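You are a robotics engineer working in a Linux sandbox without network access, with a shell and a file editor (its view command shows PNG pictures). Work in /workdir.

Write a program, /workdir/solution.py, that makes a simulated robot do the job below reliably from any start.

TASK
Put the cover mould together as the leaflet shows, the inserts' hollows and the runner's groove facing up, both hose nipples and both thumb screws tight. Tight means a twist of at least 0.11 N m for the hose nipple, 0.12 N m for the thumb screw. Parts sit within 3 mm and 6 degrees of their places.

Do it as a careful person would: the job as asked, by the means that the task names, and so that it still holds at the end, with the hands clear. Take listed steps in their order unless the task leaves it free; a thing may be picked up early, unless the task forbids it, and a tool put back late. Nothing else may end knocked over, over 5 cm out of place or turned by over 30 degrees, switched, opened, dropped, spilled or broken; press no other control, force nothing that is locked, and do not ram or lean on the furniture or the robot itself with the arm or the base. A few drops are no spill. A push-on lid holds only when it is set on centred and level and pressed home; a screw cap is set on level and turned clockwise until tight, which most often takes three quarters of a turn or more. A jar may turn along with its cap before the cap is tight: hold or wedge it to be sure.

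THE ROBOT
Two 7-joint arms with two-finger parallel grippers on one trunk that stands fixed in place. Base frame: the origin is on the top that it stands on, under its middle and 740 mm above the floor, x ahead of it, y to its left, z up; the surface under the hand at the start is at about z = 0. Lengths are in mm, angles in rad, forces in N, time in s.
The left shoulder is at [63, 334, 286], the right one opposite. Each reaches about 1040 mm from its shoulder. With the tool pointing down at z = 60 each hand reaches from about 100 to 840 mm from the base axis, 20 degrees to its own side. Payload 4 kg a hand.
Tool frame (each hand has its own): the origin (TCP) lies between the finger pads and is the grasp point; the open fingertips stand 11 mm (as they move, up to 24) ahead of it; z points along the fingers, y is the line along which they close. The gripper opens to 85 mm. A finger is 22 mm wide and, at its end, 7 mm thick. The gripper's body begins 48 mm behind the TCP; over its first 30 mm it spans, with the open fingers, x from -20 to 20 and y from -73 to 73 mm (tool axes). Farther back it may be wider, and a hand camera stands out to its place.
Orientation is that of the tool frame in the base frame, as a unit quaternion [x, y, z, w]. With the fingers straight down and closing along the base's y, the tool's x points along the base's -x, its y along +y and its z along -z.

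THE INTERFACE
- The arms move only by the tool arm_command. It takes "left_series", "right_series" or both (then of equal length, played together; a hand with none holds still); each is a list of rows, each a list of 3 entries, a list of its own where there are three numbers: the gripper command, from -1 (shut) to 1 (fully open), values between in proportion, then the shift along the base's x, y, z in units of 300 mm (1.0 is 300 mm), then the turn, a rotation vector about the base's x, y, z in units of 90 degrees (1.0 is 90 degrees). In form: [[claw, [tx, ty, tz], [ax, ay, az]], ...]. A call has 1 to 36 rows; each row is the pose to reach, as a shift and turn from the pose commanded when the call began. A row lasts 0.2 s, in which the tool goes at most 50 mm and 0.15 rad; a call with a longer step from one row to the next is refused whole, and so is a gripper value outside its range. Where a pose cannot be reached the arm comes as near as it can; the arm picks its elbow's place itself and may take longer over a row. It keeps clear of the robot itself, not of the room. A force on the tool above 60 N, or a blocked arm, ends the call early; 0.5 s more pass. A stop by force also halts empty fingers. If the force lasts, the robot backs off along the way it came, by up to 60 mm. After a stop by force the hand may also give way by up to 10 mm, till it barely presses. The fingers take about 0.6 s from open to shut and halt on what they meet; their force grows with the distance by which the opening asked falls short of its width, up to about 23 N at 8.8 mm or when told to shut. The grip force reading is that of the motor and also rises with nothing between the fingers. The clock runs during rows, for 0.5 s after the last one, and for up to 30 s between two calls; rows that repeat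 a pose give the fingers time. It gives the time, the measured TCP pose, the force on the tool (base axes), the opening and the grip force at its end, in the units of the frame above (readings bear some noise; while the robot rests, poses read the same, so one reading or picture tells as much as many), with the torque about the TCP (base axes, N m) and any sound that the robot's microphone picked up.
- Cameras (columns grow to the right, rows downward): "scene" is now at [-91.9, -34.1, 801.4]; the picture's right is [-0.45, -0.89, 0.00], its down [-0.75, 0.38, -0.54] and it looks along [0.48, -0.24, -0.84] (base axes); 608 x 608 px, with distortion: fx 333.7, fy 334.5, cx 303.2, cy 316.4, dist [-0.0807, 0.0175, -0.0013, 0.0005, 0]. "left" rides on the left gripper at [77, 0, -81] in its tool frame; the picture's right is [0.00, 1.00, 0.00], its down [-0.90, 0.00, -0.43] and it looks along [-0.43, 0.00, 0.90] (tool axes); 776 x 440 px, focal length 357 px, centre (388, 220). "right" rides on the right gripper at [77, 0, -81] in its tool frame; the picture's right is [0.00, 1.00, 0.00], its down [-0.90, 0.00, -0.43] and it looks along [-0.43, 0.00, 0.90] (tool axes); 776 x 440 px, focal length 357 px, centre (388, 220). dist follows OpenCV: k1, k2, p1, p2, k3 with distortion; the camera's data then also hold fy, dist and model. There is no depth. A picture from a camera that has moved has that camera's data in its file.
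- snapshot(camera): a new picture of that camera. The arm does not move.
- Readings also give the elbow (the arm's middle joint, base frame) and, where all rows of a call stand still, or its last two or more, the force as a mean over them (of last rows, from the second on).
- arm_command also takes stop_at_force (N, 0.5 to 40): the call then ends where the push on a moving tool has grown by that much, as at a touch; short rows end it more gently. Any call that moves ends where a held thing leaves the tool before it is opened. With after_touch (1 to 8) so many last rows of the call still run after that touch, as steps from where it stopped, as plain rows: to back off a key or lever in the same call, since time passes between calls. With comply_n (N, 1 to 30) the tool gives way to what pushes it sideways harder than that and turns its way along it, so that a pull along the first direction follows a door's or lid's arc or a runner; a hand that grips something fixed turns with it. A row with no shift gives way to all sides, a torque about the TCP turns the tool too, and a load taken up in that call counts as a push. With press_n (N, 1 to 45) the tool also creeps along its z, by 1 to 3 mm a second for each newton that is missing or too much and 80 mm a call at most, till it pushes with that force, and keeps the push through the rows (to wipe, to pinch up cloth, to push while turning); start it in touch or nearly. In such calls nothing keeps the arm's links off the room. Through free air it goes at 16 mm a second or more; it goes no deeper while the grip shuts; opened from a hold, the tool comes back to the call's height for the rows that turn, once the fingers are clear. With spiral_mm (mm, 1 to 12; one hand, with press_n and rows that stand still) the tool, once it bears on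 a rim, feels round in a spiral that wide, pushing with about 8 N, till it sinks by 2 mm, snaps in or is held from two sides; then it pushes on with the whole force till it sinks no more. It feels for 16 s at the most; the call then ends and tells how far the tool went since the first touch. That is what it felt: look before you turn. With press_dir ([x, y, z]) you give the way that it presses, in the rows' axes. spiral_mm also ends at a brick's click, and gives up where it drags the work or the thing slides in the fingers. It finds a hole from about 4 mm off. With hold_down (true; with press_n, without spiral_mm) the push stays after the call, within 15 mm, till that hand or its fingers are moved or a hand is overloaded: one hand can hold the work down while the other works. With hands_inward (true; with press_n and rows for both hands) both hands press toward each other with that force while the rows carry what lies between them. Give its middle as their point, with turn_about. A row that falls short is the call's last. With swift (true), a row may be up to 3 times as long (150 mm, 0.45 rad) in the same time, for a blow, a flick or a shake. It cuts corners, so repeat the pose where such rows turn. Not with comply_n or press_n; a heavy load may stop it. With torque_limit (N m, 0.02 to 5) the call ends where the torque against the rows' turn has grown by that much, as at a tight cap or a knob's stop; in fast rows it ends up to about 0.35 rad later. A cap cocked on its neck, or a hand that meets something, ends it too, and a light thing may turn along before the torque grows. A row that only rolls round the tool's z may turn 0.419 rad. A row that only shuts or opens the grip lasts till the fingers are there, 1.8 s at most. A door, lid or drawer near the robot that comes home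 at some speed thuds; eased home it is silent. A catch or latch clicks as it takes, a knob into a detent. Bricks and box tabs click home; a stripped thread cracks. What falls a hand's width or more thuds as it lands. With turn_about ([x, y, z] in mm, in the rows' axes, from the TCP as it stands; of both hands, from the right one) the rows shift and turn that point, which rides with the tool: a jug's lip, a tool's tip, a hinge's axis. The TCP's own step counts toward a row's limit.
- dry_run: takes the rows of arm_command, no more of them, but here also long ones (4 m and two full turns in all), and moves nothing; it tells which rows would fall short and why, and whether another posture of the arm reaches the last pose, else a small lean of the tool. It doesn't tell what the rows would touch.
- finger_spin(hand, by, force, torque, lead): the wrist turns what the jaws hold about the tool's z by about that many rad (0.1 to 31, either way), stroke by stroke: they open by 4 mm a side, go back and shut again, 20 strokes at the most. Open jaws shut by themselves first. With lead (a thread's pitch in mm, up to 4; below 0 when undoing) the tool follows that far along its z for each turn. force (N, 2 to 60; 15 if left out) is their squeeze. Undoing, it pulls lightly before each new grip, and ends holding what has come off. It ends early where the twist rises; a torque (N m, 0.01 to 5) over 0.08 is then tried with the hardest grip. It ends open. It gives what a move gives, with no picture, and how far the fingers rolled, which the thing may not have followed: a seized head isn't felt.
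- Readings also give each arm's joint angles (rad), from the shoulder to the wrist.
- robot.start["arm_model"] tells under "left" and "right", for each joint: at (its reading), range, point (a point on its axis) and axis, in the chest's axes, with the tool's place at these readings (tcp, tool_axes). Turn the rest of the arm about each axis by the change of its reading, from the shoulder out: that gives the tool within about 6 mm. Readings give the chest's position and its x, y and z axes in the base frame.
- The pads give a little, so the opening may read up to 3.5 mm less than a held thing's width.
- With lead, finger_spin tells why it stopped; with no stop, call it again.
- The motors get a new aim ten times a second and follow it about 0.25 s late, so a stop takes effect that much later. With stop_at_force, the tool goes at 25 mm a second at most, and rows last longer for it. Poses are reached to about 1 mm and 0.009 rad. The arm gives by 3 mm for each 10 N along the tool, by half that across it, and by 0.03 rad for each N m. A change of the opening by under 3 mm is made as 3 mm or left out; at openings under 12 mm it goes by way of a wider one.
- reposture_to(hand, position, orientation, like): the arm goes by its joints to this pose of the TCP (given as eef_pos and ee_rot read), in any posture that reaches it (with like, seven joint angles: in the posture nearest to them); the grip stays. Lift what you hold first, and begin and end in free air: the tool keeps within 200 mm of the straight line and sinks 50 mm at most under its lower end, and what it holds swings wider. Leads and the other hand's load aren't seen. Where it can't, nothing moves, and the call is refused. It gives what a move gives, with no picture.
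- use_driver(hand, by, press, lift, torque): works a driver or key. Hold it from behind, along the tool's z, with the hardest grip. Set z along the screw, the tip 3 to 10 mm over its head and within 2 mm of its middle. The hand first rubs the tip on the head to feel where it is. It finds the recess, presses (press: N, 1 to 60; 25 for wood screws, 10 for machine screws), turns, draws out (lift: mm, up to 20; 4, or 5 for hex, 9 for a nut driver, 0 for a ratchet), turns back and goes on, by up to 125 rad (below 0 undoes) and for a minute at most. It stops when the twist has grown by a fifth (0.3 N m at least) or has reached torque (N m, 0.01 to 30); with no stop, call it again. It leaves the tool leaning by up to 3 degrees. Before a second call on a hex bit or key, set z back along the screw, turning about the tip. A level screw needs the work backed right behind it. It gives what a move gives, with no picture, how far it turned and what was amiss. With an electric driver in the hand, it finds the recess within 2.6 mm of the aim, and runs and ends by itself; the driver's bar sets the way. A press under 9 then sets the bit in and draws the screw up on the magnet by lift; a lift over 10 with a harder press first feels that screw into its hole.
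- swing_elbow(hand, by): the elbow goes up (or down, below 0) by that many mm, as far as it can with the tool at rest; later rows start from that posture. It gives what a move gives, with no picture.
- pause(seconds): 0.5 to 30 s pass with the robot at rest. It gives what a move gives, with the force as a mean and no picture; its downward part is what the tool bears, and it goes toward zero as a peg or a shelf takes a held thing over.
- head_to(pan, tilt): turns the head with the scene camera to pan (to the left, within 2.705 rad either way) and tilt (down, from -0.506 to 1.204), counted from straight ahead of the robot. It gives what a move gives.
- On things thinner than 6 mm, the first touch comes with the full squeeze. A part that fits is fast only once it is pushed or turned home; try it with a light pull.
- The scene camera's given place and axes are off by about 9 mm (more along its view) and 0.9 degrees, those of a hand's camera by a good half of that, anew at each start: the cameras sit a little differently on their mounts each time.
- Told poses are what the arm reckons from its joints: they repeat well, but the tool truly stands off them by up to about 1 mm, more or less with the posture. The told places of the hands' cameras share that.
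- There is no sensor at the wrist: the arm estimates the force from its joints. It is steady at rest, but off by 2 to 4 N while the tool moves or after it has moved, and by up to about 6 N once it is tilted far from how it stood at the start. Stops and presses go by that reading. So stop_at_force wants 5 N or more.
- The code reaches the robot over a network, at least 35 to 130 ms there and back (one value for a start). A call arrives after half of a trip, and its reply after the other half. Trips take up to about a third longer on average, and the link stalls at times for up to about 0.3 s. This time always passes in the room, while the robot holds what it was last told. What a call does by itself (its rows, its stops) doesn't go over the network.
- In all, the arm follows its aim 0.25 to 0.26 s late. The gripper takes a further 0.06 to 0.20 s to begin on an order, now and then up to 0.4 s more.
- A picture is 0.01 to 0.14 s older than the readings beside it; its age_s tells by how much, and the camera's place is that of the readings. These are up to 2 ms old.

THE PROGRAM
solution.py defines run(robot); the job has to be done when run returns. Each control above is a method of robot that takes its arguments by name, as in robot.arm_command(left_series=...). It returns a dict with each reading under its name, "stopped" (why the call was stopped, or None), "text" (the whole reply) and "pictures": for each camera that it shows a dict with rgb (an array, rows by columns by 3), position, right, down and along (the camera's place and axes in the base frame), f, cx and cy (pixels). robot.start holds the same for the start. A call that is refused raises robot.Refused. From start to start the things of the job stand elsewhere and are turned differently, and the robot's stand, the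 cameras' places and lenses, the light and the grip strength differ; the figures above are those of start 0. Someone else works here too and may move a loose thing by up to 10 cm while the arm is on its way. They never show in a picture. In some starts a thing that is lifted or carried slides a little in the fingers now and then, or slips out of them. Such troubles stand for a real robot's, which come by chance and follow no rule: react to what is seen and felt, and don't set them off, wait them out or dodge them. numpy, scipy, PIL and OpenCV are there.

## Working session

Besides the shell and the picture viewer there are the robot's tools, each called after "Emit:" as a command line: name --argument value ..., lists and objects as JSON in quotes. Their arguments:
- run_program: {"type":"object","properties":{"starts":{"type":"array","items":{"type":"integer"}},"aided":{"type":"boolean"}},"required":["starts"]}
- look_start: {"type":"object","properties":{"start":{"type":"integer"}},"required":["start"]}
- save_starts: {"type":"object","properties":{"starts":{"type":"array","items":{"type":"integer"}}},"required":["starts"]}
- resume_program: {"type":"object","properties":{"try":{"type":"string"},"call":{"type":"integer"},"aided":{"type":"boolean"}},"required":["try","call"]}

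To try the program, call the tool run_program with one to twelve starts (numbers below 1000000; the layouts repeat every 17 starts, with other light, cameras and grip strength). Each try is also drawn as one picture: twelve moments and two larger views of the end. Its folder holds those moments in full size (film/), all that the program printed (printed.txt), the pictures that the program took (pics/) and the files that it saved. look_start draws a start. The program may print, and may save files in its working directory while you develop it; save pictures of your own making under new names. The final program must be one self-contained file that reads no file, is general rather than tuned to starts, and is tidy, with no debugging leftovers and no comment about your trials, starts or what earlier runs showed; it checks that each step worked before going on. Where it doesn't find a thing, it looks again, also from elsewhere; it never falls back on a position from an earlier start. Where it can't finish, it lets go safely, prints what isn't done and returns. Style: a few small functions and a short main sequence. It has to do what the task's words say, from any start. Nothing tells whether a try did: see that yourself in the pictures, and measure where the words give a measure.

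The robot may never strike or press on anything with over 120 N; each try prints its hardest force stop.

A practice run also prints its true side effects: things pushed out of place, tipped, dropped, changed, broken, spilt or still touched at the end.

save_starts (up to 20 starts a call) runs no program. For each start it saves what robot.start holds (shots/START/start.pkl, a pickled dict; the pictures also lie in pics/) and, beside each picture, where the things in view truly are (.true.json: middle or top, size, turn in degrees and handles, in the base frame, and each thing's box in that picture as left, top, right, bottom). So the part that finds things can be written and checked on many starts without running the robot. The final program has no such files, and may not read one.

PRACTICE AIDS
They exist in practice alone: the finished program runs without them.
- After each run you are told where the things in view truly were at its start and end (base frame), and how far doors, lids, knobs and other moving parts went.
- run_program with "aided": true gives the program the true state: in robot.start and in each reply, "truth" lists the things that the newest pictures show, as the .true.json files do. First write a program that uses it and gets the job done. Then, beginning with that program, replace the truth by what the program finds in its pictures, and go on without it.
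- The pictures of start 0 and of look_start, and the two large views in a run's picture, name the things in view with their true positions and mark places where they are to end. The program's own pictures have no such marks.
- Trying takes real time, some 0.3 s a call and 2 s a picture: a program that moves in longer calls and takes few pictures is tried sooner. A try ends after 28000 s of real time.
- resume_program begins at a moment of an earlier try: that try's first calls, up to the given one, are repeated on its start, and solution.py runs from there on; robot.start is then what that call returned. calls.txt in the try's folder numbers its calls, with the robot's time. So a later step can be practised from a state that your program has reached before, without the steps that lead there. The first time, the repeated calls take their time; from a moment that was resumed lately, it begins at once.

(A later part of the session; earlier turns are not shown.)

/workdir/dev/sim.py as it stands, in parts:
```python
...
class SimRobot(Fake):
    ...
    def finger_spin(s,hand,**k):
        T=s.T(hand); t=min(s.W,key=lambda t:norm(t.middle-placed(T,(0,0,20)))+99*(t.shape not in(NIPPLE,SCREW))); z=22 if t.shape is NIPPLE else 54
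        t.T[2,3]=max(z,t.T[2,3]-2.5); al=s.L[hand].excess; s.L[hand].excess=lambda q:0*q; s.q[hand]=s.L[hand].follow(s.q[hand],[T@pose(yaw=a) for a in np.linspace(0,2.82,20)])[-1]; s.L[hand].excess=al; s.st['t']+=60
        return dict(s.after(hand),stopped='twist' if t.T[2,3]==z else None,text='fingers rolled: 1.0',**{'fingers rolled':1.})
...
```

```bash
cd /workdir/runs; cat > ../dev/tr.sh <<'E'
for r in "$@"; do echo "## $r"; grep -v '^   ?\|^  host\|^  pre \|^  hand\|^  seat\|^  pressed\|^  spun\|^  height\|SANK\|finger_spin.*rolled\|^==\|^  turning\|^calib\|^robot time\|^missing \[\]' /workdir/runs/$r/log.txt | cut -c1-${W:-150} | head -${N:-25}; done
E
sh ../dev/tr.sh 011_start10 011_start20 011_start21 011_start22
```

```text
## 011_start10
TROUBLE the grip on the cavity insert reads 0 mm [318.2 262.8 43.5] 0.0 # 82
  found cavity insert [343.2 170.64 15. ] [0 0 1.] 0.57 [([345.0, 171.0, 15.0], -122.0, 0)]
  SLID
   #138 arm_command {} 3.2s ['the held thing left the tool']
MISS [-146.63 86.61 -1. 0.04 0.06 1.92] [ 1.29 0.61 -0.08 1.78 0.12 0.73 -1.09]
TROUBLE the held thing left the tool [170.9 116.5 93.4] 0.0 # 138
  found cavity insert [155.5 123.75 15. ] [ 0 0 1.] 0.75 [([157.0, 124.0, 15.0], 31.0, 0)]
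   #151 arm_command {} 2.2s ['the held thing left the tool']
MISS [-109.33 74.36 -2. 0 -0.01 1.48] [ 1.25 0.61 0.02 1.78 -0.02 0.74 -1.31]
TROUBLE the held thing left the tool [208.2 101.9 91.7] 0.0 # 151
  found cavity insert [195.5 82.71 10. ] [ 0.2 -0.98 0 ] 0.61 [([196.0, 84.0, 10.0], 11.0, 90)]
=> cavity insert right [195.5 82.71 10. ] -0.0 lean 1.57 w 30.5 # 160
   #169 arm_command {'stop_at_force': 5} 2.3s ["TOUCH"]
  found cavity insert [357.65 219.79 10. ] [-0.98 -0.19 0 ] 0.76 [([359.0, 220.0, 10.0], -79.0, 90)]
=> cavity insert right [357.65 219.79 10. ] -0.0 lean 1.00 w 72 # 177
  found cavity insert [458.88 261.5 15. ] [0 0 1.] 0.8 [([460.0, 261.0, 15.0], 134.0, 0)]
  SLID
   #328 arm_command {} 1.9s ['the held thing left the tool']
MISS [ 7.81 4.52 -1.3 0 -0.01 0 ] [ 0.86 0.46 -0.06 1.94 0.05 0.73 0.61]
TROUBLE the held thing left the tool [306.4 -14.5 121.3] 0.0 # 328
  survey for top plate [([366.0, -18.0, 41.0], 17)]
  survey for top plate [([366.0, -18.0, 41.0], 17)]
  survey for top plate [([366.0, -18.0, 41.0], 17)]
TROUBLE no top plate is to be seen [488.8 174.2 233.5] 32.8 # 409
NOT DONE top plate
## 011_start20
  gone guide pillar [ 211.13 -663.32 34. ] 0.0 1 [([210.0, -663.0, 34.0], -90.0, 0)]
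  found guide pillar [ 211.09 -663.14 34. ] [0 0 1.] 0.95 [([210.0, -663.0, 34.0], -90.0, 0)]
  SLID
TROUBLE the thumb screw doesn't go in [ 203.4 -489.6 134.6] 18.0 # 359
  found thumb screw [ 340.21 -470.48 14.85] [0 0 1.] 0.8 []
  SLID
  second look [-0.16 -0.54 3.14 -1.54 1.29 -0.01] 0.84 []
  found thumb screw [ 201.47 -450.56 76.48] [0.02 0.03 1. ] 0.84 []
TROUBLE the thumb screw doesn't sit in its place [ 183.1 -450.4 142.4] 29.5 # 447
  SLID
TROUBLE the thumb screw doesn't go in [ 201.3 -454.9 138. ] 18.0 # 472
   #474 arm_command {'stop_at_force': 5} 2.3s ["TOUCH"]
  found thumb screw [ 342.51 -471.49 14.85] [0 0 1.] 0.72 []
  SLID
  second look [ 0.04 0.22 3.12 0.7 -0.07 0 ] 0.8 []
  found thumb screw [ 198.95 -450.68 76.44] [0 -0.01 1. ] 0.8 []
TROUBLE the thumb screw doesn't sit in its place [ 181.7 -443.7 141.8] 29.5 # 521
   #534 arm_command {} 1.0s ['the held thing left the tool']
MISS [-0.12 -0.04 -0.03 0 0 0 ] [-0.6 0.12 0.25 2.35 -0.1 0.88 -0.13]
TROUBLE the held thing left the tool [ 201.1 -455.4 154.8] 0.0 # 534
  survey for thumb screw [([199.0, -450.0, 108.0], 1)]
  found thumb screw [157.27 53.36 8.9 ] [ 0.96 -0.3 0 ] 0.36 []
   #568 arm_command {'stop_at_force': 8} 2.9s ["TOUCH"]
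MISS [-0.83 -0.06 9.26 0 0 -0.01] [ 0.45 1. -0.51 1.77 -0.33 0.86 2.33]
TROUBLE TOUCH [186.3 51.3 35.5] 32.0 # 568
## 011_start21
=> cavity insert left [ 59.44 -228.85 15. ] 1.0 lean 0.20 w 20 # 92
   #125 arm_command {'stop_at_force': 5} 2.5s ["TOUCH"]
  gone sprue bush [ 440.5 -374.66 15. ] 0.0 1 []
  found cavity insert [ 369.77 -299.83 15. ] [0 0 1.] 0.67 [([369.0, -300.0, 15.0], 0.0, 0)]
  found sprue bush [ 355.87 -387.83 10.06] [-0.96 0.01 0.29] 0.57 [([356.0, -388.0, 10.0], -80.0, 72)]
  SLID
=> sprue bush right [ 355.87 -387.83 10.06] 0.3 lean 1.28 w 31.5 # 321
   #328 arm_command {'stop_at_force': 5} 2.2s ["TOUCH"]
  found sprue bush [ 389.83 -521.28 10.06] [-0.67 0.69 0.29] 0.66 [([390.0, -521.0, 10.0], -124.0, 72)]
   #375 arm_command {'press_n': 15, 'spiral_mm': 2.5} 17.2s [' [-3.3, -2.0, -1.2]']
  second look [ 0.3 -0.4 3.68 -0.19 -0.82 -0.01] 0.84 []
  found thumb screw [ 247.06 -540.5 77.02] [-0.01 0 1. ] 0.84 []
TROUBLE the thumb screw doesn't sit in its place [ 225.9 -518.8 136.7] 29.6 # 385
  SLID
  second look [ 0.2 -0.3 3.58 -0.61 0.08 0 ] 0.88 []
  found thumb screw [ 249.43 -539.33 76.93] [0 0.01 1. ] 0.88 []
TROUBLE the thumb screw doesn't sit in its place [ 228.7 -517.8 136.5] 29.6 # 416
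  SLID
TROUBLE the right arm has no clear way [ 249. -541.2 135.4] 18.0 # 432
  found thumb screw [ 362.7 -526.38 14.85] [ 0 0 -1.] 0.74 []
   #463 arm_command {'press_n': 15, 'spiral_mm': 2.5} 17.4s [' [-0.1, 2.3, -1.3]']
  second look [ 0.74 -0.33 3.68 -0.14 -0.51 0.05] 0.89 []
  found thumb screw [ 247.4 -539.61 77.03] [-0.01 0 1. ] 0.89 []
TROUBLE the thumb screw doesn't sit in its place [ 225.3 -517.8 136.5] 29.6 # 476
  SLID
## 011_start22
  SLID
TROUBLE the hose nipple doesn't get tight [ 300.1 -241.4 105.9] 32.5 # 174
MISS [12.15 3.53 5.5 0 -0.04 0 ] [-0.01 0.35 -0.45 2.4 0.41 0.41 0.78]
TROUBLE the right hand fell short [ 311.9 -237.9 88.9] 21.7 # 186
MISS [-12.15 -3.73 -5.6 0.01 0.04 0 ] [ 1.03 0.53 -0.3 2.25 0.28 0.4 -0.24]
TROUBLE the right hand fell short [147.5 -24.2 52.8] 21.7 # 187
   #189 arm_command {'stop_at_force': 5} 2.2s ["TOUCH"]
  found hose nipple [159.24 -21.6 20. ] [ 0 0 1.] 0.66 []
  SLID
  SLID
TROUBLE the right arm has no clear way [ 297.6 -246.3 84.9] 9.7 # 212
  found hose nipple [153.13 -18.75 10.47] [ 0.31 -0.9 -0.3 ] 0.57 []
=> hose nipple left [153.13 -18.75 10.47] -0.3 lean 1.00 w 21.2 # 234
   #262 arm_command {'stop_at_force': 5} 2.2s ["TOUCH"]
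  found hose nipple [299.55 99.37 10.6 ] [0.72 0.7 0 ] 0.52 []
MISS [12.75 6.6 -0.22 0.01 -0.01 0.03] [ 0.72 0.88 -0.2 2.09 0.7 -0.75 0.01]
TROUBLE the left hand fell short [ 312.5 -217.6 80.9] 21.7 # 280
NOT DONE hose nipple
  survey for hose nipple [([299.0, -241.0, 43.0], 0)]
MISS [-13.28 -6.71 0.17 -0.02 0.02 -0.02] [ 0.48 0.2 -0.64 2.06 0.11 0.48 0.02]
TROUBLE the left hand fell short [261.1 -65.9 234. ] 21.7 # 281
  found hose nipple [159.21 -20. 20. ] [0 0 1.] 0.63 []
  found hose nipple [ 301.75 -263.51 20. ] [ 0 0 1.] 0.52 []
  gone hose nipple [ 301.75 -263.51 20. ] 0.03 1 []
  gone rack [ 283.95 -389.6 10. ] 0.0 1 []
```

```bash
cd /workdir && ls && ls dev dev/src && wc -l dev/src/*.py && cat dev/build.sh && cat dev/tr.sh && cat dev/spy.py
```

```text
dev
pics
runs
shots
solution.py
start0
view
dev:
all.py
ba.py
ba2.py
ba3.py
build.sh
cl.sh
fake.py
h.py
k1.py
k2.py
k3.py
k4.py
lib0.py
mont.py
o1
o2
shots.pkl
sim.py
src
src_v1
t0.py
t1.py
t2.py
t3.py
t4.py
t5.py
t6.py
t7.py
t8.py
t9.py
tr.sh
u.py
v.py

dev/src:
a_shapes.py
b_view.py
b_view0.py
c_arm.py
d_find.py
e_bench.py
f_plan.py
g_work.py
spy.py
x1.py
x2.py
x3.py
  256 dev/src/a_shapes.py
  180 dev/src/b_view.py
   50 dev/src/b_view0.py
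  294 dev/src/c_arm.py
  124 dev/src/d_find.py
  176 dev/src/e_bench.py
  141 dev/src/f_plan.py
  285 dev/src/g_work.py
   50 dev/src/spy.py
   67 dev/src/x1.py
   33 dev/src/x2.py
   16 dev/src/x3.py
 1672 total
cd /workdir/dev/src
cat a_shapes.py b_view.py c_arm.py d_find.py e_bench.py f_plan.py g_work.py > ../all.py
if [ "$1" = final ]; then grep -v '#D$' ../all.py > /workdir/solution.py; else cat ../all.py $1 spy.py > /workdir/solution.py; fi
python3 -c "exec(open('/workdir/solution.py').read())"
for r in "$@"; do echo "## $r"; grep -v '^   ?\|^  host\|^  pre \|^  hand\|^  seat\|^  pressed\|^  spun\|^  height\|SANK\|finger_spin.*rolled\|^==\|^  turning\|^calib\|^robot time\|^missing \[\]' /workdir/runs/$r/log.txt | cut -c1-${W:-150} | head -${N:-25}; donecat: dev/spy.py: No such file or directory
```

```bash
cd /workdir/dev/src && cat a_shapes.py b_view.py
```

```text
"""Puts the cover mould together: runner bar, inserts, hose nipples, pillars,
top plate, guide bushes, sprue bush, locating ring and thumb screws.

Every part is found in the hand cameras' pictures by fitting its known shape to
their edges. Lengths are in mm, angles in rad, poses are 4 x 4 matrices.
"""
from dataclasses import dataclass
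from itertools import product

import cv2
import numpy as np
from numpy.linalg import inv, norm
from scipy.ndimage import gaussian_filter1d
from scipy.spatial.transform import Rotation

PI = np.pi
SIDES = (-1, 1)


class Trouble(Exception):
    """A step did not work."""


# ---------------------------------------------------------------- poses

def pose(xyz=(0, 0, 0), yaw=0.0, pitch=0.0, roll=0.0):
    T = np.eye(4)
    T[:3, :3] = turn((0, 0, yaw)) @ turn((0, pitch, 0)) @ turn((roll, 0, 0))
    T[:3, 3] = xyz
    return T


def turn(vector):
    return cv2.Rodrigues(np.array(vector, float))[0]


def placed(T, points):
    return np.asarray(points, float) @ T[:3, :3].T + T[:3, 3]


def step_between(a, b):
    """Shift and rotation vector, in the base's axes, that take a to b."""
    spin = Rotation.from_matrix(b[:3, :3] @ a[:3, :3].T).as_rotvec()
    return np.concatenate([b[:3, 3] - a[:3, 3], spin])


def stepped(T, step):
    T = T.copy()
    T[:3, 3] += step[:3]
    if len(step) > 3:
        T[:3, :3] = turn(step[3:]) @ T[:3, :3]
    return T


def raised(T, by):
    return stepped(T, (0, 0, by))


def line(a, b, stride=40.0):
    """Poses from a (left out) to b, close enough to each other to be rows."""
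    step = step_between(a, b)
    n = int(max(norm(step[:3]) / stride, norm(step[3:]) / 0.13)) + 1
    return [stepped(a, step * (i + 1) / n) for i in range(n)]


def heading(T):
    return np.arctan2(T[1, 0], T[0, 0])


def apart(a, b):
    """Distance between two poses, seen from above."""
    return norm(a[:2, 3] - b[:2, 3])


# ---------------------------------------------------------------- shapes

def block(a, b, z0, z1, x=0.0, y=0.0):
    """A solid: middle, half sizes, radius of its upright edges."""
    return (x, y, (z0 + z1) / 2, a, b, (z1 - z0) / 2, 0.0)


def drum(r, z0, z1):
    return block(r, r, z0, z1)[:6] + (r,)


def circle(r, z, x=0.0, y=0.0):
    """An edge: rows of a point and its tangent."""
    a = np.linspace(0, 2 * PI, int(12 + 2.5 * r), endpoint=False)
    c, s, o = np.cos(a), np.sin(a), 0 * a
    return np.c_[x + r * c, y + r * s, z + o, -s, c, o]


def segment(a, b):
    a, b = np.array(a, float), np.array(b, float)
    length = norm(b - a)
    along = np.linspace(1.5, length - 1.5, int(2 + length ** 0.7))[:, None]
    tangent = (b - a) / length
    return np.c_[a + along * tangent, 0 * along + tangent]


def oblong(a, b, z, x=0.0, y=0.0):
    ends = [(x - a, y - b, z), (x + a, y - b, z), (x + a, y + b, z), (x - a, y + b, z)]
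    return np.vstack([segment(ends[i - 1], ends[i]) for i in range(4)])


def rims(solid):
    """The edges of a solid."""
    x, y, z, a, b, h, r = solid
    if r:
        return [circle(r, z + h * s) for s in SIDES]
    posts = [segment((x + a * i, y + b * j, z - h), (x + a * i, y + b * j, z + h))
             for i, j in product(SIDES, SIDES)]
    return [oblong(a, b, z + h * s, x, y) for s in SIDES] + posts


class Shape:
    """A kind of thing: its solids, its edges, its colour and the ways in which it can rest."""

    def __init__(self, name, solids, marks=(), colour=None, rests=(), edges=None):
        self.name, self.solids, self.colour = name, solids, colour
        self.hull = np.vstack([rim for s in solids for rim in rims(s)])
        self.edges = np.vstack([*(edges or [self.hull]), *marks])
        self.height = self.hull[:, 2].max()
        self.middle = np.array([0, 0, self.height / 2])
        self.radius = norm(self.hull[:, :3] - self.middle, axis=1).max()
        self.rests = [self.resting(pose(pitch=a, roll=b)) for a, b in [(0, 0), *rests]]
        self.round = all(s[6] for s in solids) and np.allclose(
            (self.edges[:, :2] * self.edges[:, 3:5]).sum(1), 0)

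    def resting(self, T):
        """The pose in which it lies on the mat over the origin, turned like T."""
        T = stepped(T, -placed(T, self.middle))
        return raised(T, -placed(T, self.hull[:, :3])[:, 2].min())

    def balls(self, radius=7.0):
        points = self.hull[::len(self.hull) // 40 + 1, :3]
        return np.c_[points, np.full(len(points), radius)]


@dataclass(eq=False)
class Thing:
    shape: Shape
    T: np.ndarray
    score: float = 0.0
    evidence: float = 0.0

    @property
    def middle(self):
        return placed(self.T, self.shape.middle)

    @property
    def upright(self):
        return self.T[2, 2] > 0.97

    def outline(self, eye):
        """Points and tangents of its edges, with the flanks of its drums as seen from eye."""
        edges = [self.shape.edges]
        ex, ey, _ = placed(inv(self.T), eye)
        for (_, _, z, _, _, h, r), s in product(self.shape.solids, SIDES):
            if 0 < r < np.hypot(ex, ey):
                a = np.arctan2(ey, ex) + s * np.arccos(r / np.hypot(ex, ey))
                x, y = r * np.cos(a), r * np.sin(a)
                edges.append(segment((x, y, z - h), (x, y, z + h)))
        edges = np.vstack(edges)
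        return placed(self.T, edges[:, :3]), edges[:, 3:] @ self.T[:3, :3].T


class Solids:
    """The solids of some things, for asking about distances and lines of sight."""

    def __init__(self, things):
        rows = [(inv(t.T), s) for t in things for s in t.shape.solids]
        frames, self.sizes = (np.array(part) for part in zip(*rows))
        self.axes = frames[:, :3, :3]
        self.origins = frames[:, :3, 3] - self.sizes[:, :3]

    def local(self, points):
        return self.axes @ points.reshape(-1, 3).T + self.origins[:, :, None]

    def gap(self, points):
        x, y, z = (np.abs(self.local(points)) - self.sizes[:, 3:6, None]).swapaxes(0, 1)
        radius = self.sizes[:, 6:]
        flat = corner_gap(x + radius, y + radius) - radius
        return corner_gap(flat, z).min(0).reshape(points.shape[:-1])

    def hide(self, points, eye):
        start = self.local(eye)
        ray = self.local(points) - start + 1e-9
        half = self.sizes[:, 3:6, None] - 0.15
        middle, spread = -start / ray, half / np.abs(ray)
        enter, leave = (middle - spread).max(1), (middle + spread).min(1)
        a, b = (ray[:, :2] ** 2).sum(1), (ray[:, :2] * start[:, :2]).sum(1)
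        radius = np.where(self.sizes[:, 6:] > 0, half[:, 0], 1e5)
        root = np.sqrt(np.maximum(b * b - a * ((start[:, :2] ** 2).sum(1) - radius ** 2), 0))
        enter, leave = np.maximum(enter, (-b - root) / a), np.minimum(leave, (root - b) / a)
        return (np.minimum(leave, 1) > np.maximum(enter, 0)).any(0)


def corner_gap(a, b):
    return np.where(np.minimum(a, b) > 0, np.sqrt(a * a + b * b), np.maximum(a, b))


CORNERS = [(46 * i, 78 * j) for i, j in product(SIDES, SIDES)]
POCKETS = [(19 * i, 47 * j) for i, j in product(SIDES, SIDES)]
PORTS = [(0, 121 * j) for j in SIDES]
TAPS = [(0, 21 * j) for j in SIDES]
SOCKETS = list(product((-25.5, 25.5), (-75, -25, 25, 75), [4]))
ON_SIDE, ON_END, INVERTED = (PI / 2, 0), (0, PI / 2), (PI, 0)

BASE = Shape(
    "mould base", [block(62.5, 95, 0, 30), block(62.5, 135, 0, 12), block(16, 135, 0, 30)],
    edges=[oblong(62.5, 95, 30), oblong(28.5, 7.5, 30)]
    + [oblong(10.5, 36.5, 30, *p) for p in POCKETS] + [circle(7.35, 30, *p) for p in CORNERS]
    + [circle(5, 30, *p) for p in PORTS] + [oblong(16, 20, 30, 0, 115 * j) for j in SIDES])
RUNNER = Shape(
    "runner bar", [block(28, 7, 0, 30)],
    [oblong(21, 2, 30)] + [segment((19 * s, -7, 30), (19 * s, 7, 30)) for s in SIDES],
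    "warm", [ON_SIDE, ON_END, INVERTED])
INSERT = Shape(
    "cavity insert", [block(10, 36, 0, 30)],
    [segment((6.7 * s, -24, 30), (6.7 * s, 24, 30)) for s in SIDES]
    + [end[s * end[:, 1] > 24] for s in SIDES for end in [circle(6.7, 30, 0, 24 * s)]],
    "grey", [ON_SIDE, ON_END, INVERTED])
NIPPLE = Shape(
    "hose nipple", [drum(4.7, 0, 8), drum(10.6, 8, 19), drum(4.6, 19, 40)], [],
    "warm", [ON_SIDE, (1.88, 0)])
PILLAR = Shape(
    "guide pillar", [drum(7, 2.5, 57.5), drum(5, 0, 60)], [], "grey", [ON_SIDE])
PLATE = Shape(
    "top plate", [block(62.5, 95, 0, 8), block(22, 36, 8, 20)], colour="grey",
    edges=[oblong(62.5, 95, 8), oblong(22, 36, 20), circle(6.3, 20)]
    + [circle(11.3, 8, *p) for p in CORNERS] + [circle(2.75, 20, *p) for p in TAPS])
BUSH = Shape(
    "guide bush", [drum(10.9, 0, 8), drum(13.8, 8, 18)], [circle(7.6, z) for z in (0, 18)],
    "warm", [ON_SIDE, INVERTED])
SPRUE = Shape(
    "sprue bush", [drum(6, 0, 20), drum(12, 20, 28.3), drum(10.6, 28.3, 30)], [circle(6, 30)],
    "grey", [ON_SIDE, (1.28, 0), INVERTED])
RING = Shape(
    "locating ring", [drum(28.7, 0, 10)],
    [circle(12.5, 10)] + [circle(2.75, 10, *p) for p in TAPS], "red")
SCREW = Shape(
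    "thumb screw", [drum(2.5, 0, 18), drum(8.9, 18, 29.7)], [], "grey", [ON_SIDE, INVERTED])
RACK = Shape("rack", [block(46, 98, 0, 20)], colour="warm", edges=[oblong(46, 98, 20)])
STAND = Shape("stand", [drum(18, 0, 24)], [circle(6.5, 24)], "warm")
LEAFLET = Shape("leaflet", [block(155, 210, -100, 0, x=155)])
LEAFLET_SLOPE = 1.05
WALL = Shape("wall", [block(500, 3000, -100, 2000, x=500)])
TABLE = Shape("table", [block(3000, 3000, -500, 0)])
MAST = Shape("mast", [drum(52, 0, 400), block(60, 40, 400, 900, x=-100)])
ARM_FOOT = Shape("arm's foot", [drum(48, 0, 200), drum(70, 200, 340)])


def fingertip(opening):
    """How far the fingertips stand ahead of the TCP."""
    return np.sqrt(57.1 ** 2 - (opening / 2 - 5) ** 2) - 32.8


# ---------------------------------------------------------------- pictures

MOUNT = pose((77, 0, -81.3), pitch=-0.4456) @ pose(yaw=PI / 2)
FINGER = Shape("finger", [block(12.5, 5, -40, 1, y=4), block(16, 17, -75, -22, y=18)])
X, Y, Z, ROLL, PITCH, YAW = range(6)


class Camera:
    """What has been learnt about a hand camera: how it sits on its mount, and its colour cast."""

    def __init__(self):
        self.fix, self.calibrated, self.greys = np.eye(4), False, []

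    def balanced(self, rgb):
        """The picture with the walls, the leaflet and the steel parts made grey."""
        sample = rgb[:280:4, ::4].reshape(-1, 3) + 1.0
        ratios = sample / sample[:, 1:2]
        self.greys.append(ratios[(np.abs(np.log(ratios)).max(1) < 0.4) & (sample.max(1) < 250)])
        return (rgb / np.median(np.vstack(self.greys[:4]), axis=0)).astype(np.float32)


class View:
    """One picture of a hand camera."""

    def __init__(self, picture, tcp, opening, camera):
        self.camera, self.f = camera, picture["f"]
        self.centre = np.array([picture["cx"], picture["cy"]])
        self.tool = pose(tcp)
        axes = np.transpose([picture[k] for k in ("right", "down", "along")])
        self.tool[:3, :3] = axes @ MOUNT[:3, :3].T
        self.fingers = [
            Thing(FINGER, self.tool @ pose(yaw=a) @ pose((0, opening / 2, fingertip(opening))))
            for a in (0, PI)]
        self.rgb = camera.balanced(picture["rgb"])
        self.size = np.array(self.rgb.shape[1::-1])
        self.rim = np.pad(self.covered(self.fingers, 11)[2:-2, 2:-2], 2, constant_values=True)
        smooth = cv2.GaussianBlur(self.rgb, (0, 0), 0.8)
        gx, gy = (cv2.Sobel(smooth, -1, i, 1 - i, scale=1 / 8) for i in (1, 0))
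        energy = (gx * gx + gy * gy).sum(2)
        self.grain = max(np.sqrt(np.median(energy)), 0.8)
        doubled = np.dstack([(gx * gx - gy * gy).sum(2), 2 * (gx * gy).sum(2)])
        self.slant = doubled / (energy + (4 * self.grain) ** 2)[..., None]
        r, g, b = cv2.split(smooth + 4)
        burnt = picture["rgb"].min(2) > 200
        self.glare = cv2.erode((picture["rgb"].min(2) > 225).astype(np.uint8), np.ones((5, 5)))
        mat = (g > 1.28 * r) & (b > 0.62 * g) & (b < 1.25 * g) & ~burnt
        red, warm = (r > 1.9 * g), (r > 1.2 * b) & (g > 1.1 * b)
        self.colours = {"mat": mat, "red": red, "warm": warm & ~red, "blue": b > 1.3 * g,
                        "grey": ~(mat | red | warm) | burnt}

    @property
    def T(self):
        return self.tool @ MOUNT @ self.camera.fix

    @property
    def eye(self):
        return self.T[:3, 3]

    def project(self, points):
        local = (points - self.eye) @ self.T[:3, :3]
        return self.centre + self.f * local[..., :2] / np.maximum(local[..., 2:], 1)

    def ground(self, pixels, z):
        """Where the pixels' rays meet the level z."""
        rays = np.c_[np.atleast_2d(pixels - self.centre) / self.f, np.ones(np.size(pixels) // 2)]
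        rays = rays @ self.T[:3, :3].T
        return self.eye + rays * (z - self.eye[2]) / np.minimum(rays[:, 2:], -0.01)

    def shows(self, points, things):
        framed = (np.abs(self.project(points) - self.size / 2) < self.size / 2 - 4).all(1)
        return framed & ~Solids(things + self.fingers).hide(points, self.eye)

    def edges_of(self, thing, others):
        """Visible edge points of a thing, with their pixels and their normals in the picture."""
        points, tangents = thing.outline(self.eye)
        seen = self.shows(points, others + [thing])
        seen &= sampled(self.glare, self.project(points)[None])[0] == 0
        points, pixels = points[seen], self.project(points[seen])
        along = self.project(points + 0.1 * tangents[seen]) - pixels
        return points, pixels, along[:, ::-1] * (1, -1) / (norm(along, axis=1)[:, None] + 1e-9)

    def offsets(self, pixels, normals, reach):
        """How far along each normal the picture has an edge; nan where it has none."""
        s = np.arange(-reach - 1.5, reach + 1.6, 0.5)
        across = pixels[:, None] + s[:, None] * normals[:, None]
        sideways = normals[:, None, ::-1] * (0.8, -0.8)
        profile = sum(sampled(self.rgb, across + k * sideways) for k in (-1, 0, 1)) / 3
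        slope = 2 * norm(gaussian_filter1d(profile, 1.2, axis=1, order=1, mode="nearest"), axis=2)
        left, mid, right = slope[:, 2:-4], slope[:, 3:-3], slope[:, 4:-2]
        peak = (mid >= left) & (mid > right) & (mid > 3.5 * self.grain)
        place = s[3:-3] + 0.25 * (left - right) / np.minimum(left + right - 2 * mid, -1e-6)
        best = (peak * np.sqrt(mid) / (1 + (s[3:-3] / reach) ** 2)).argmax(1)[:, None]
        return np.take_along_axis(np.where(peak, place, np.nan), best, 1)[:, 0]

    def leverage(self, points, normals):
        """Pixels along the normals for each mm that the points shift."""
        local = (points - self.eye) @ self.T[:3, :3]
        depthwise = -(normals * local[:, :2]).sum(1) / local[:, 2]
        return (np.c_[normals, depthwise] * self.f / local[:, 2:]) @ self.T[:3, :3].T

    def covered(self, things, grow):
        """The pixels on which some things show."""
        mask = np.zeros(self.size[::-1], np.uint8)
        for thing in things:
            for solid in thing.shape.solids:
                pixels = self.project(placed(thing.T, np.vstack(rims(solid))[:, :3]))
                cv2.fillConvexPoly(mask, cv2.convexHull(pixels.clip(-9e3, 9e3).astype(np.int32)), 1)
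        return cv2.dilate(mask, np.ones((grow, grow))) > 0


def sampled(image, pixels):
    return cv2.remap(image, pixels.astype(np.float32), None, cv2.INTER_LINEAR)


def wrench(frame, points, pull):
    return np.c_[pull @ frame[:3, :3], np.cross(points - frame[:3, 3], pull) @ frame[:3, :3]]


def robust_step(jacobian, offsets, scale, stiffness):
    step = np.zeros(len(stiffness))
    for _ in range(4):
        weights = 1 / (1 + ((offsets - jacobian @ step) / scale) ** 2) ** 2
        weighted = jacobian.T * weights
        step = np.linalg.solve(weighted @ jacobian + np.diag(stiffness), weighted @ offsets)
    return step


def variety(rows):
    """A count of edge points in which those that all run one way are worth nothing."""
    ways = rows[:, :2] / (norm(rows[:, :2], axis=1)[:, None] + 1e-9)
    return 2 * np.sqrt(abs(np.linalg.det(ways.T @ ways)))


def fit(thing, views, others, free=(X, Y, YAW), reaches=(4, 3, 2, 1.5), frame=pose(), camera=None):
    """The thing moved onto the edges in the views, scored by the share of its edges that are met.

    It is free along and about the axes of frame. With a camera, its mounting is fitted too.
    """
    thing = Thing(thing.shape, thing.T)
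    stiffness = np.full(12, 1e14)
    for k in [*free, *(range(6, 12) if camera else ())]:
        stiffness[k] = 0.5 if k % 6 < 3 else 300
    for reach in reaches:
        rows, pivot = [], stepped(frame, thing.middle - frame[:3, 3])
        for view in views:
            points, pixels, normals = view.edges_of(thing, others)
            if len(points) > 12:
                pull = view.leverage(points, normals)
                rows.append(np.c_[wrench(pivot, points, pull), wrench(view.T, points, -pull),
                                  view.offsets(pixels, normals, reach)])
        if not rows:
            return Thing(thing.shape, thing.T)
        rows = np.vstack(rows)
        met = rows[~np.isnan(rows[:, 12])]
        step = robust_step(met[:, :12], met[:, 12], reach / 2, stiffness)
        thing.T = pivot @ stepped(pose(), step[:6]) @ inv(pivot) @ thing.T
        if camera:
            camera.fix = camera.fix @ stepped(pose(), step[6:])
        near = np.abs(met[:, 12] - met[:, :12] @ step) < 0.45 + 0.2 * norm(met[:, :3], axis=1)
        thing.score = variety(met[near]) / (variety(rows) + 2)
        thing.evidence = max(variety(met[near]) - 0.15 * variety(rows), 0)
    return thing


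def slid(thing, views, others, span):
    """The thing shifted by up to span to where the views' edges run most like its own."""
    grid = np.linspace(-span, span, int(span / 1.5) * 2 + 1)
    shifts = np.array(list(product(grid, grid, [0])))
    total, count = np.zeros(len(shifts)), 20
    for view in views:
        _, pixels, normals = (a[::2] for a in view.edges_of(thing, others))
        if len(pixels):
            moves = view.project(thing.middle + shifts) - view.project(thing.middle)
            nx, ny = normals.T
            found = sampled(view.slant, pixels + moves[:, None]).reshape(len(shifts), -1)
            total += found @ np.c_[nx * nx - ny * ny, 2 * nx * ny].ravel()
            count += len(pixels)
    return Thing(thing.shape, stepped(thing.T, shifts[total.argmax()]), total.max() / count)
```

```bash
cd /workdir/dev/src && cat c_arm.py
```

```text
# ---------------------------------------------------------------- arms

def hand_balls(opening):
    """The gripper and its camera as balls (x, y, z, radius) in the tool frame."""
    tip, half = fingertip(opening), opening / 2
    balls = [(0, 0, -70, 24), (82, 0, -92, 32), (50, 25, -155, 30), (50, -25, -155, 30)]
    balls += [(0, 0, z, 44) for z in (-115, -150, -190, -230)]
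    for s in SIDES:
        balls += [(x, s * (half + 3.5), tip - 3.5, 3.5) for x in (-8, 0, 8)]
        balls += [(x, s * (half + 5), tip - z, 5.5) for x in (-6, 6) for z in (12, 22, 32)]
        balls += [(0, s * (half + 15), tip - 50, 18), (0, s * (half / 2 + 34), -58, 21)]
    return np.array(balls)


def placed_balls(T, balls):
    return np.c_[placed(T, balls[:, :3]), balls[:, 3]]


class Links:
    """One arm's kinematics, from the model that the robot gives."""

    def __init__(self, model, chest):
        self.rest, self.limits = np.array(model["at"]), np.array(model["range"])
        self.points = np.array(model["point"]) + chest
        self.axes = np.array(model["axis"]) / norm(model["axis"], axis=1)[:, None]
        self.tool = pose(np.add(model["tcp"], chest))
        self.tool[:3, :3] = Rotation.from_matrix(np.transpose(model["tool_axes"])).as_matrix()
        T, points, axes = self.forward(np.zeros(7))
        self.shoulder = np.r_[points[0, :2], points[1, 2]]
        self.lengths = np.diff([*points[1::2, 2], T[2, 3]])
        self.signs, self.stretched = np.sign(axes.sum(1)), T[:3, :3]

    def forward(self, q):
        T, points, axes = np.eye(4), [], []
        for point, axis, angle in zip(self.points, self.axes, q - self.rest):
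            points.append(T[:3, :3] @ point + T[:3, 3])
            axes.append(T[:3, :3] @ axis)
            T[:3, :3] = T[:3, :3] @ turn(axis * angle)
            T[:3, 3] = points[-1] - T[:3, :3] @ point
        return T @ self.tool, np.array(points), np.array(axes)

    def posture(self, T, swivel):
        """Joint angles for a pose with the third joint at swivel, or None."""
        upper, fore, hand = self.lengths
        x, y, z = T[:3, 3] - hand * T[:3, 2] - self.shoulder
        bend = (x * x + y * y + z * z - upper ** 2 - fore ** 2) / (2 * upper * fore)
        out = fore * np.sqrt(max(1 - bend ** 2, 0))
        side = out * np.sin(swivel) / np.hypot(x, y)
        if abs(bend) > 0.96 or abs(side) > 0.95:
            return None
        q = [np.arctan2(y, x) - np.arcsin(side),
             np.arctan2(np.hypot(x, y) * np.sqrt(1 - side ** 2), z)
             - np.arctan2(out * np.cos(swivel), upper + fore * bend), swivel, np.arccos(bend)]
        R = (pose(yaw=q[0], pitch=q[1]) @ pose(yaw=q[2], pitch=q[3]))[:3, :3].T
        R = R @ T[:3, :3] @ self.stretched.T
        q.append(np.arctan(R[1, 2] / R[0, 2]))
        R = turn((0, 0, -q[4])) @ R
        q += [np.arctan2(R[0, 2], R[2, 2]), np.arctan2(R[1, 0], R[1, 1])]
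        q = np.array(q) * self.signs
        return None if self.excess(q, 1.5).any() else q

    def excess(self, q, spare=1.0):
        """How far each joint stands in the margin at the ends of its range."""
        margin = spare * np.array([0.2, 0.1, 1.0, 0.03, 0.2, 0.08, 0.2])
        return np.abs(q - q.clip(self.limits[:, 0] + margin, self.limits[:, 1] - margin))

    def follow(self, q, poses):
        """The joint angles with which the arm follows rows, or None if it can't."""
        path, allowed = [], 1.5 * self.excess(q)
        for goal in poses:
            for _ in range(3):
                T, points, axes = self.forward(q)
                jacobian = np.r_[np.cross(axes, T[:3, 3] - points).T, axes.T]
                error = step_between(T, goal)
                change = jacobian.T @ np.linalg.solve(jacobian @ jacobian.T, error)
                q = q + change
                if norm(change) < 0.02:
                    break
            if norm(change) > 0.02 or (self.excess(q) > allowed).any():
                return None
            path.append(q)
        return path

    def balls(self, q, hand):
        """The whole arm as balls, with those of its hand."""
        T, points, _ = self.forward(q)
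        shoulder, elbow, wrist = points[1::2]
        share = np.array([[0.4], [0.6], [0.8], [1.0]])
        middles = np.r_[shoulder + share * (elbow - shoulder), elbow + share * (wrist - elbow)]
        return np.r_[np.c_[middles, (52, 52, 58, 68, 50, 48, 50, 54)], placed_balls(T, hand)]


class Room:
    """What one arm has to keep clear of."""

    def __init__(self, things, other_arm):
        self.solids, self.other = Solids(things), other_arm

    def spare(self, balls):
        """The clearance of each ball beyond a margin that grows with its size."""
        gaps = self.solids.gap(balls[..., :3])
        others = norm(balls[..., None, :3] - self.other[:, :3], axis=-1) - self.other[:, 3] - 20
        return np.minimum(gaps, others.min(-1)) - 1.15 * balls[..., 3]

    def lets_pass(self, balls):
        """Whether moving balls keep clear; those that start too near may not get any nearer."""
        balls = np.array(balls)
        thirds = np.linspace(balls[:-1], balls[1:], 3, endpoint=False, axis=1)
        spare = self.spare(np.concatenate([*thirds, balls[-1:]]))
        return (spare > np.maximum.accumulate(spare).clip(None, 0) - 3).all() and spare[-1].min() > -3


SWIVELS = (0, -0.4, 0.4, -0.8, 0.8)
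LIFTS = (0, 20, 45, 70, 110, 170, 240, 320)


def sweep(a, b):
    """The postures between two, with all joints turning evenly."""
    return list(np.linspace(a, b, int(np.abs(b - a).max() / 0.06) + 2))


class Arm:
    def __init__(self, robot, name):
        self.robot, self.name = robot, name
        self.links = Links(robot.start["arm_model"][name], robot.start["chest position"])
        self.opening, self.held = 85.0, None
        self.camera = Camera()
        self.read(robot.start)
        self.aim = self.T

    def read(self, reply):
        self.T = pose(reply[self.name + "_eef_pos"])
        self.T[:3, :3] = Rotation.from_quat(reply[self.name + "_ee_rot"]).as_matrix()
        self.q = np.array(reply[self.name + "_joint angles"])
        self.width = reply[self.name + "_gripper_width"]
        self.force = np.array(reply[self.name + "_wrist_force"])
        self.torque = np.array(reply[self.name + "_torque"])

    def call(self, control, goal, **arguments):
        """Runs a control that should end at goal, and keeps track of the commanded pose."""
        try:
            reply = getattr(self.robot, control)(**arguments)
        except self.robot.Refused as refusal:
            raise Trouble(f"{control} was refused: {refusal}")
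        self.read(reply)
        miss = step_between(goal, self.T)
        arrived = not reply["stopped"] and norm(miss[:3]) < 1.5 and norm(miss[3:]) < 0.015
        self.aim = stepped(goal, 0.25 * miss) if arrived else self.T
        return reply

    def series(self, poses):
        steps = [step_between(self.aim, T) for T in poses]
        claw = self.opening / 42.5 - 1
        rows = [[claw, (s[:3] / 300).tolist(), (s[3:] * 2 / PI).tolist()] for s in steps]
        return {self.name + "_series": rows}

    def rows(self, poses, **options):
        return self.call("arm_command", poses[-1], **self.series(poses), **options)

    def grip(self, opening):
        self.opening = min(opening, 85.0)
        self.rows([self.aim])

    def rise(self, by):
        self.glide(line(self.aim, raised(self.aim, by), 20))

    def press(self, force, depth, **options):
        """Lets the tool sink, by up to about depth, till it pushes with a force."""
        rows = [self.aim] * int(np.clip(6 + depth / 1.5, 6, 36))
        return self.rows(rows, press_n=force, press_dir=[0, 0, -1], **options)

    def view(self):
        picture = self.robot.snapshot(camera=self.name)["pictures"][self.name]
        return View(picture, self.T[:3, 3], self.width, self.camera)

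    def glide(self, poses, **options):
        """Moves through free air."""
        for i in range(0, len(poses), 36):
            self.check(self.rows(poses[i:i + 36], **options), poses[:i + 36][-1])

    def reposture(self, T, q):
        self.check(self.call(
            "reposture_to", T, hand=self.name, position=T[:3, 3].tolist(), like=q.tolist(),
            orientation=Rotation.from_matrix(T[:3, :3]).as_quat().tolist()), T)

    def check(self, reply, goal):
        miss = step_between(goal, self.T)
        if reply["stopped"] or norm(miss[:3]) > 12 or norm(miss[3:]) > 0.08:
            print('MISS', miss, self.q)  #D
            raise Trouble(reply["stopped"] or f"the {self.name} hand fell short")

    def hand(self):
        balls = hand_balls(self.width)
        if self.held:
            balls = np.r_[balls, placed_balls(self.held.T, self.held.shape.balls())]
        return balls

    def balls(self):
        return self.links.balls(self.q, self.hand())

    def reach(self, room, poses, hand):
        """The last posture with which the arm passes all poses, or None."""
        if all(room.spare(placed_balls(T, hand)).min() > 0 for T in poses[::-1]):
            for swivel in SWIVELS:
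                postures = [self.links.posture(T, swivel) for T in poses]
                if all(q is not None for q in postures) and all(
                        room.spare(self.links.balls(q, hand[:0])).min() > 0 for q in postures):
                    return postures[-1]
        return None

    def travel(self, room, goal, below=0.0):
        """Goes to goal in a posture that also reaches some way below; False if there is no clear way."""
        legs = Pilot(self.links, self.hand(), room).legs(self.aim, self.q, goal, below)
        for poses, posture in legs:
            if posture is None:
                self.glide(poses)
            else:
                self.reposture(poses[0], posture)
        return bool(legs)


class Pilot:
    """Finds clear ways for one arm. A leg is rows with None, or one pose with a posture."""

    def __init__(self, links, hand, room):
        self.links, self.hand, self.room = links, hand, room

    def clear(self, path, more=0.0):
        hand = self.hand + (0, 0, 0, more)
        return bool(path) and self.room.lets_pass([self.links.balls(q, hand) for q in path])

    def lands(self, q, fall, below):
        path = self.links.follow(q, fall)
        beyond = path and self.links.follow(path[-1], fall[-1:] + line(fall[-1], raised(fall[-1], -below)))
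        return self.clear(path) and self.clear(beyond, -60)

    def legs(self, start, q, goal, below):
        """A low way up, across and down with the elbow up, else one round what is in between."""
        links, blocked = self.links, []
        for lift, swivel in sorted(product(LIFTS, SWIVELS), key=lambda way: way[0] + 250 * abs(way[1])):
            level = min(start[2, 3], goal[2, 3]) + lift
            top, over = (raised(T, max(level - T[2, 3], 0)) for T in (start, goal))
            rise, fall = [start] + line(start, top), [over] + line(over, goal) + [goal]
            posture = links.posture(over, swivel)
            risen = posture is not None and links.follow(q, rise)
            if risen and self.lands(posture, fall, below):
                joints = sweep(risen[-1], posture)
                poses = self.across(top, joints, over)
                path = links.follow(risen[-1], poses)
                if (path and np.abs(path[-1] - posture).max() < 0.65 and self.clear(risen + path)
                        and self.lands(path[-1], fall, below)):
                    return [(rise + [top] + poses + fall, None)]
                if self.clear(risen + joints) and self.clear(joints, 10):
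                    return [(rise, None), *self.by_joints([risen[-1], posture]), (fall, None)]
                if self.clear(risen) and self.clear([posture] * 2):
                    blocked.append((rise, risen[-1], posture, fall))
        for rise, first, last, fall in blocked[::len(blocked) // 3 + 1]:
            postures = self.roundabout(first, last)
            if postures:
                return [(rise, None), *self.by_joints(postures), (fall, None)]
        return []

    def by_joints(self, postures):
        stops = [q for a, b in zip(postures, postures[1:])
                 for q in np.linspace(a, b, int(np.abs(b - a)[:6].max()) + 2)[1:]]
        return [([self.links.forward(q)[0]], q) for q in stops]

    def roundabout(self, first, last):
        """Postures from first to last, found by growing a tree of clear sweeps from each."""
        chance, trees = np.random.default_rng(0), [[[first]], [[last]]]
        for k in range(300):
            mine, theirs = trees[k % 2], trees[1 - k % 2]
            wish = first + chance.random(7) * (last - first) + chance.normal(0, 0.5, 7)
            branch = min(mine, key=lambda b: norm(b[-1] - wish))
            q = branch[-1] + chance.uniform(0.1, 1) * (wish - branch[-1])
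            if not self.links.excess(q).any() and self.clear(sweep(branch[-1], q), 10):
                mine.append(branch + [q])
                near = min(theirs, key=lambda b: norm(b[-1] - q))
                if self.clear(sweep(near[-1], q), 10):
                    return (mine[-1] + near[::-1])[::1 - 2 * (k % 2)]
        return []

    def across(self, top, joints, over):
        """Rows with an even slope along the track that the tool takes when the joints turn evenly."""
        poses, last = [top], top
        for share in np.linspace(0, 1, 3 * len(joints))[1:]:
            T = self.links.forward(joints[0] + share * (joints[-1] - joints[0]))[0]
            T[2, 3] = top[2, 3] + share * (over[2, 3] - top[2, 3])
            if len(line(poses[-1], T)) > 1:
                poses += line(poses[-1], last)
            last = T
        return poses[1:] + line(poses[-1], over)
```

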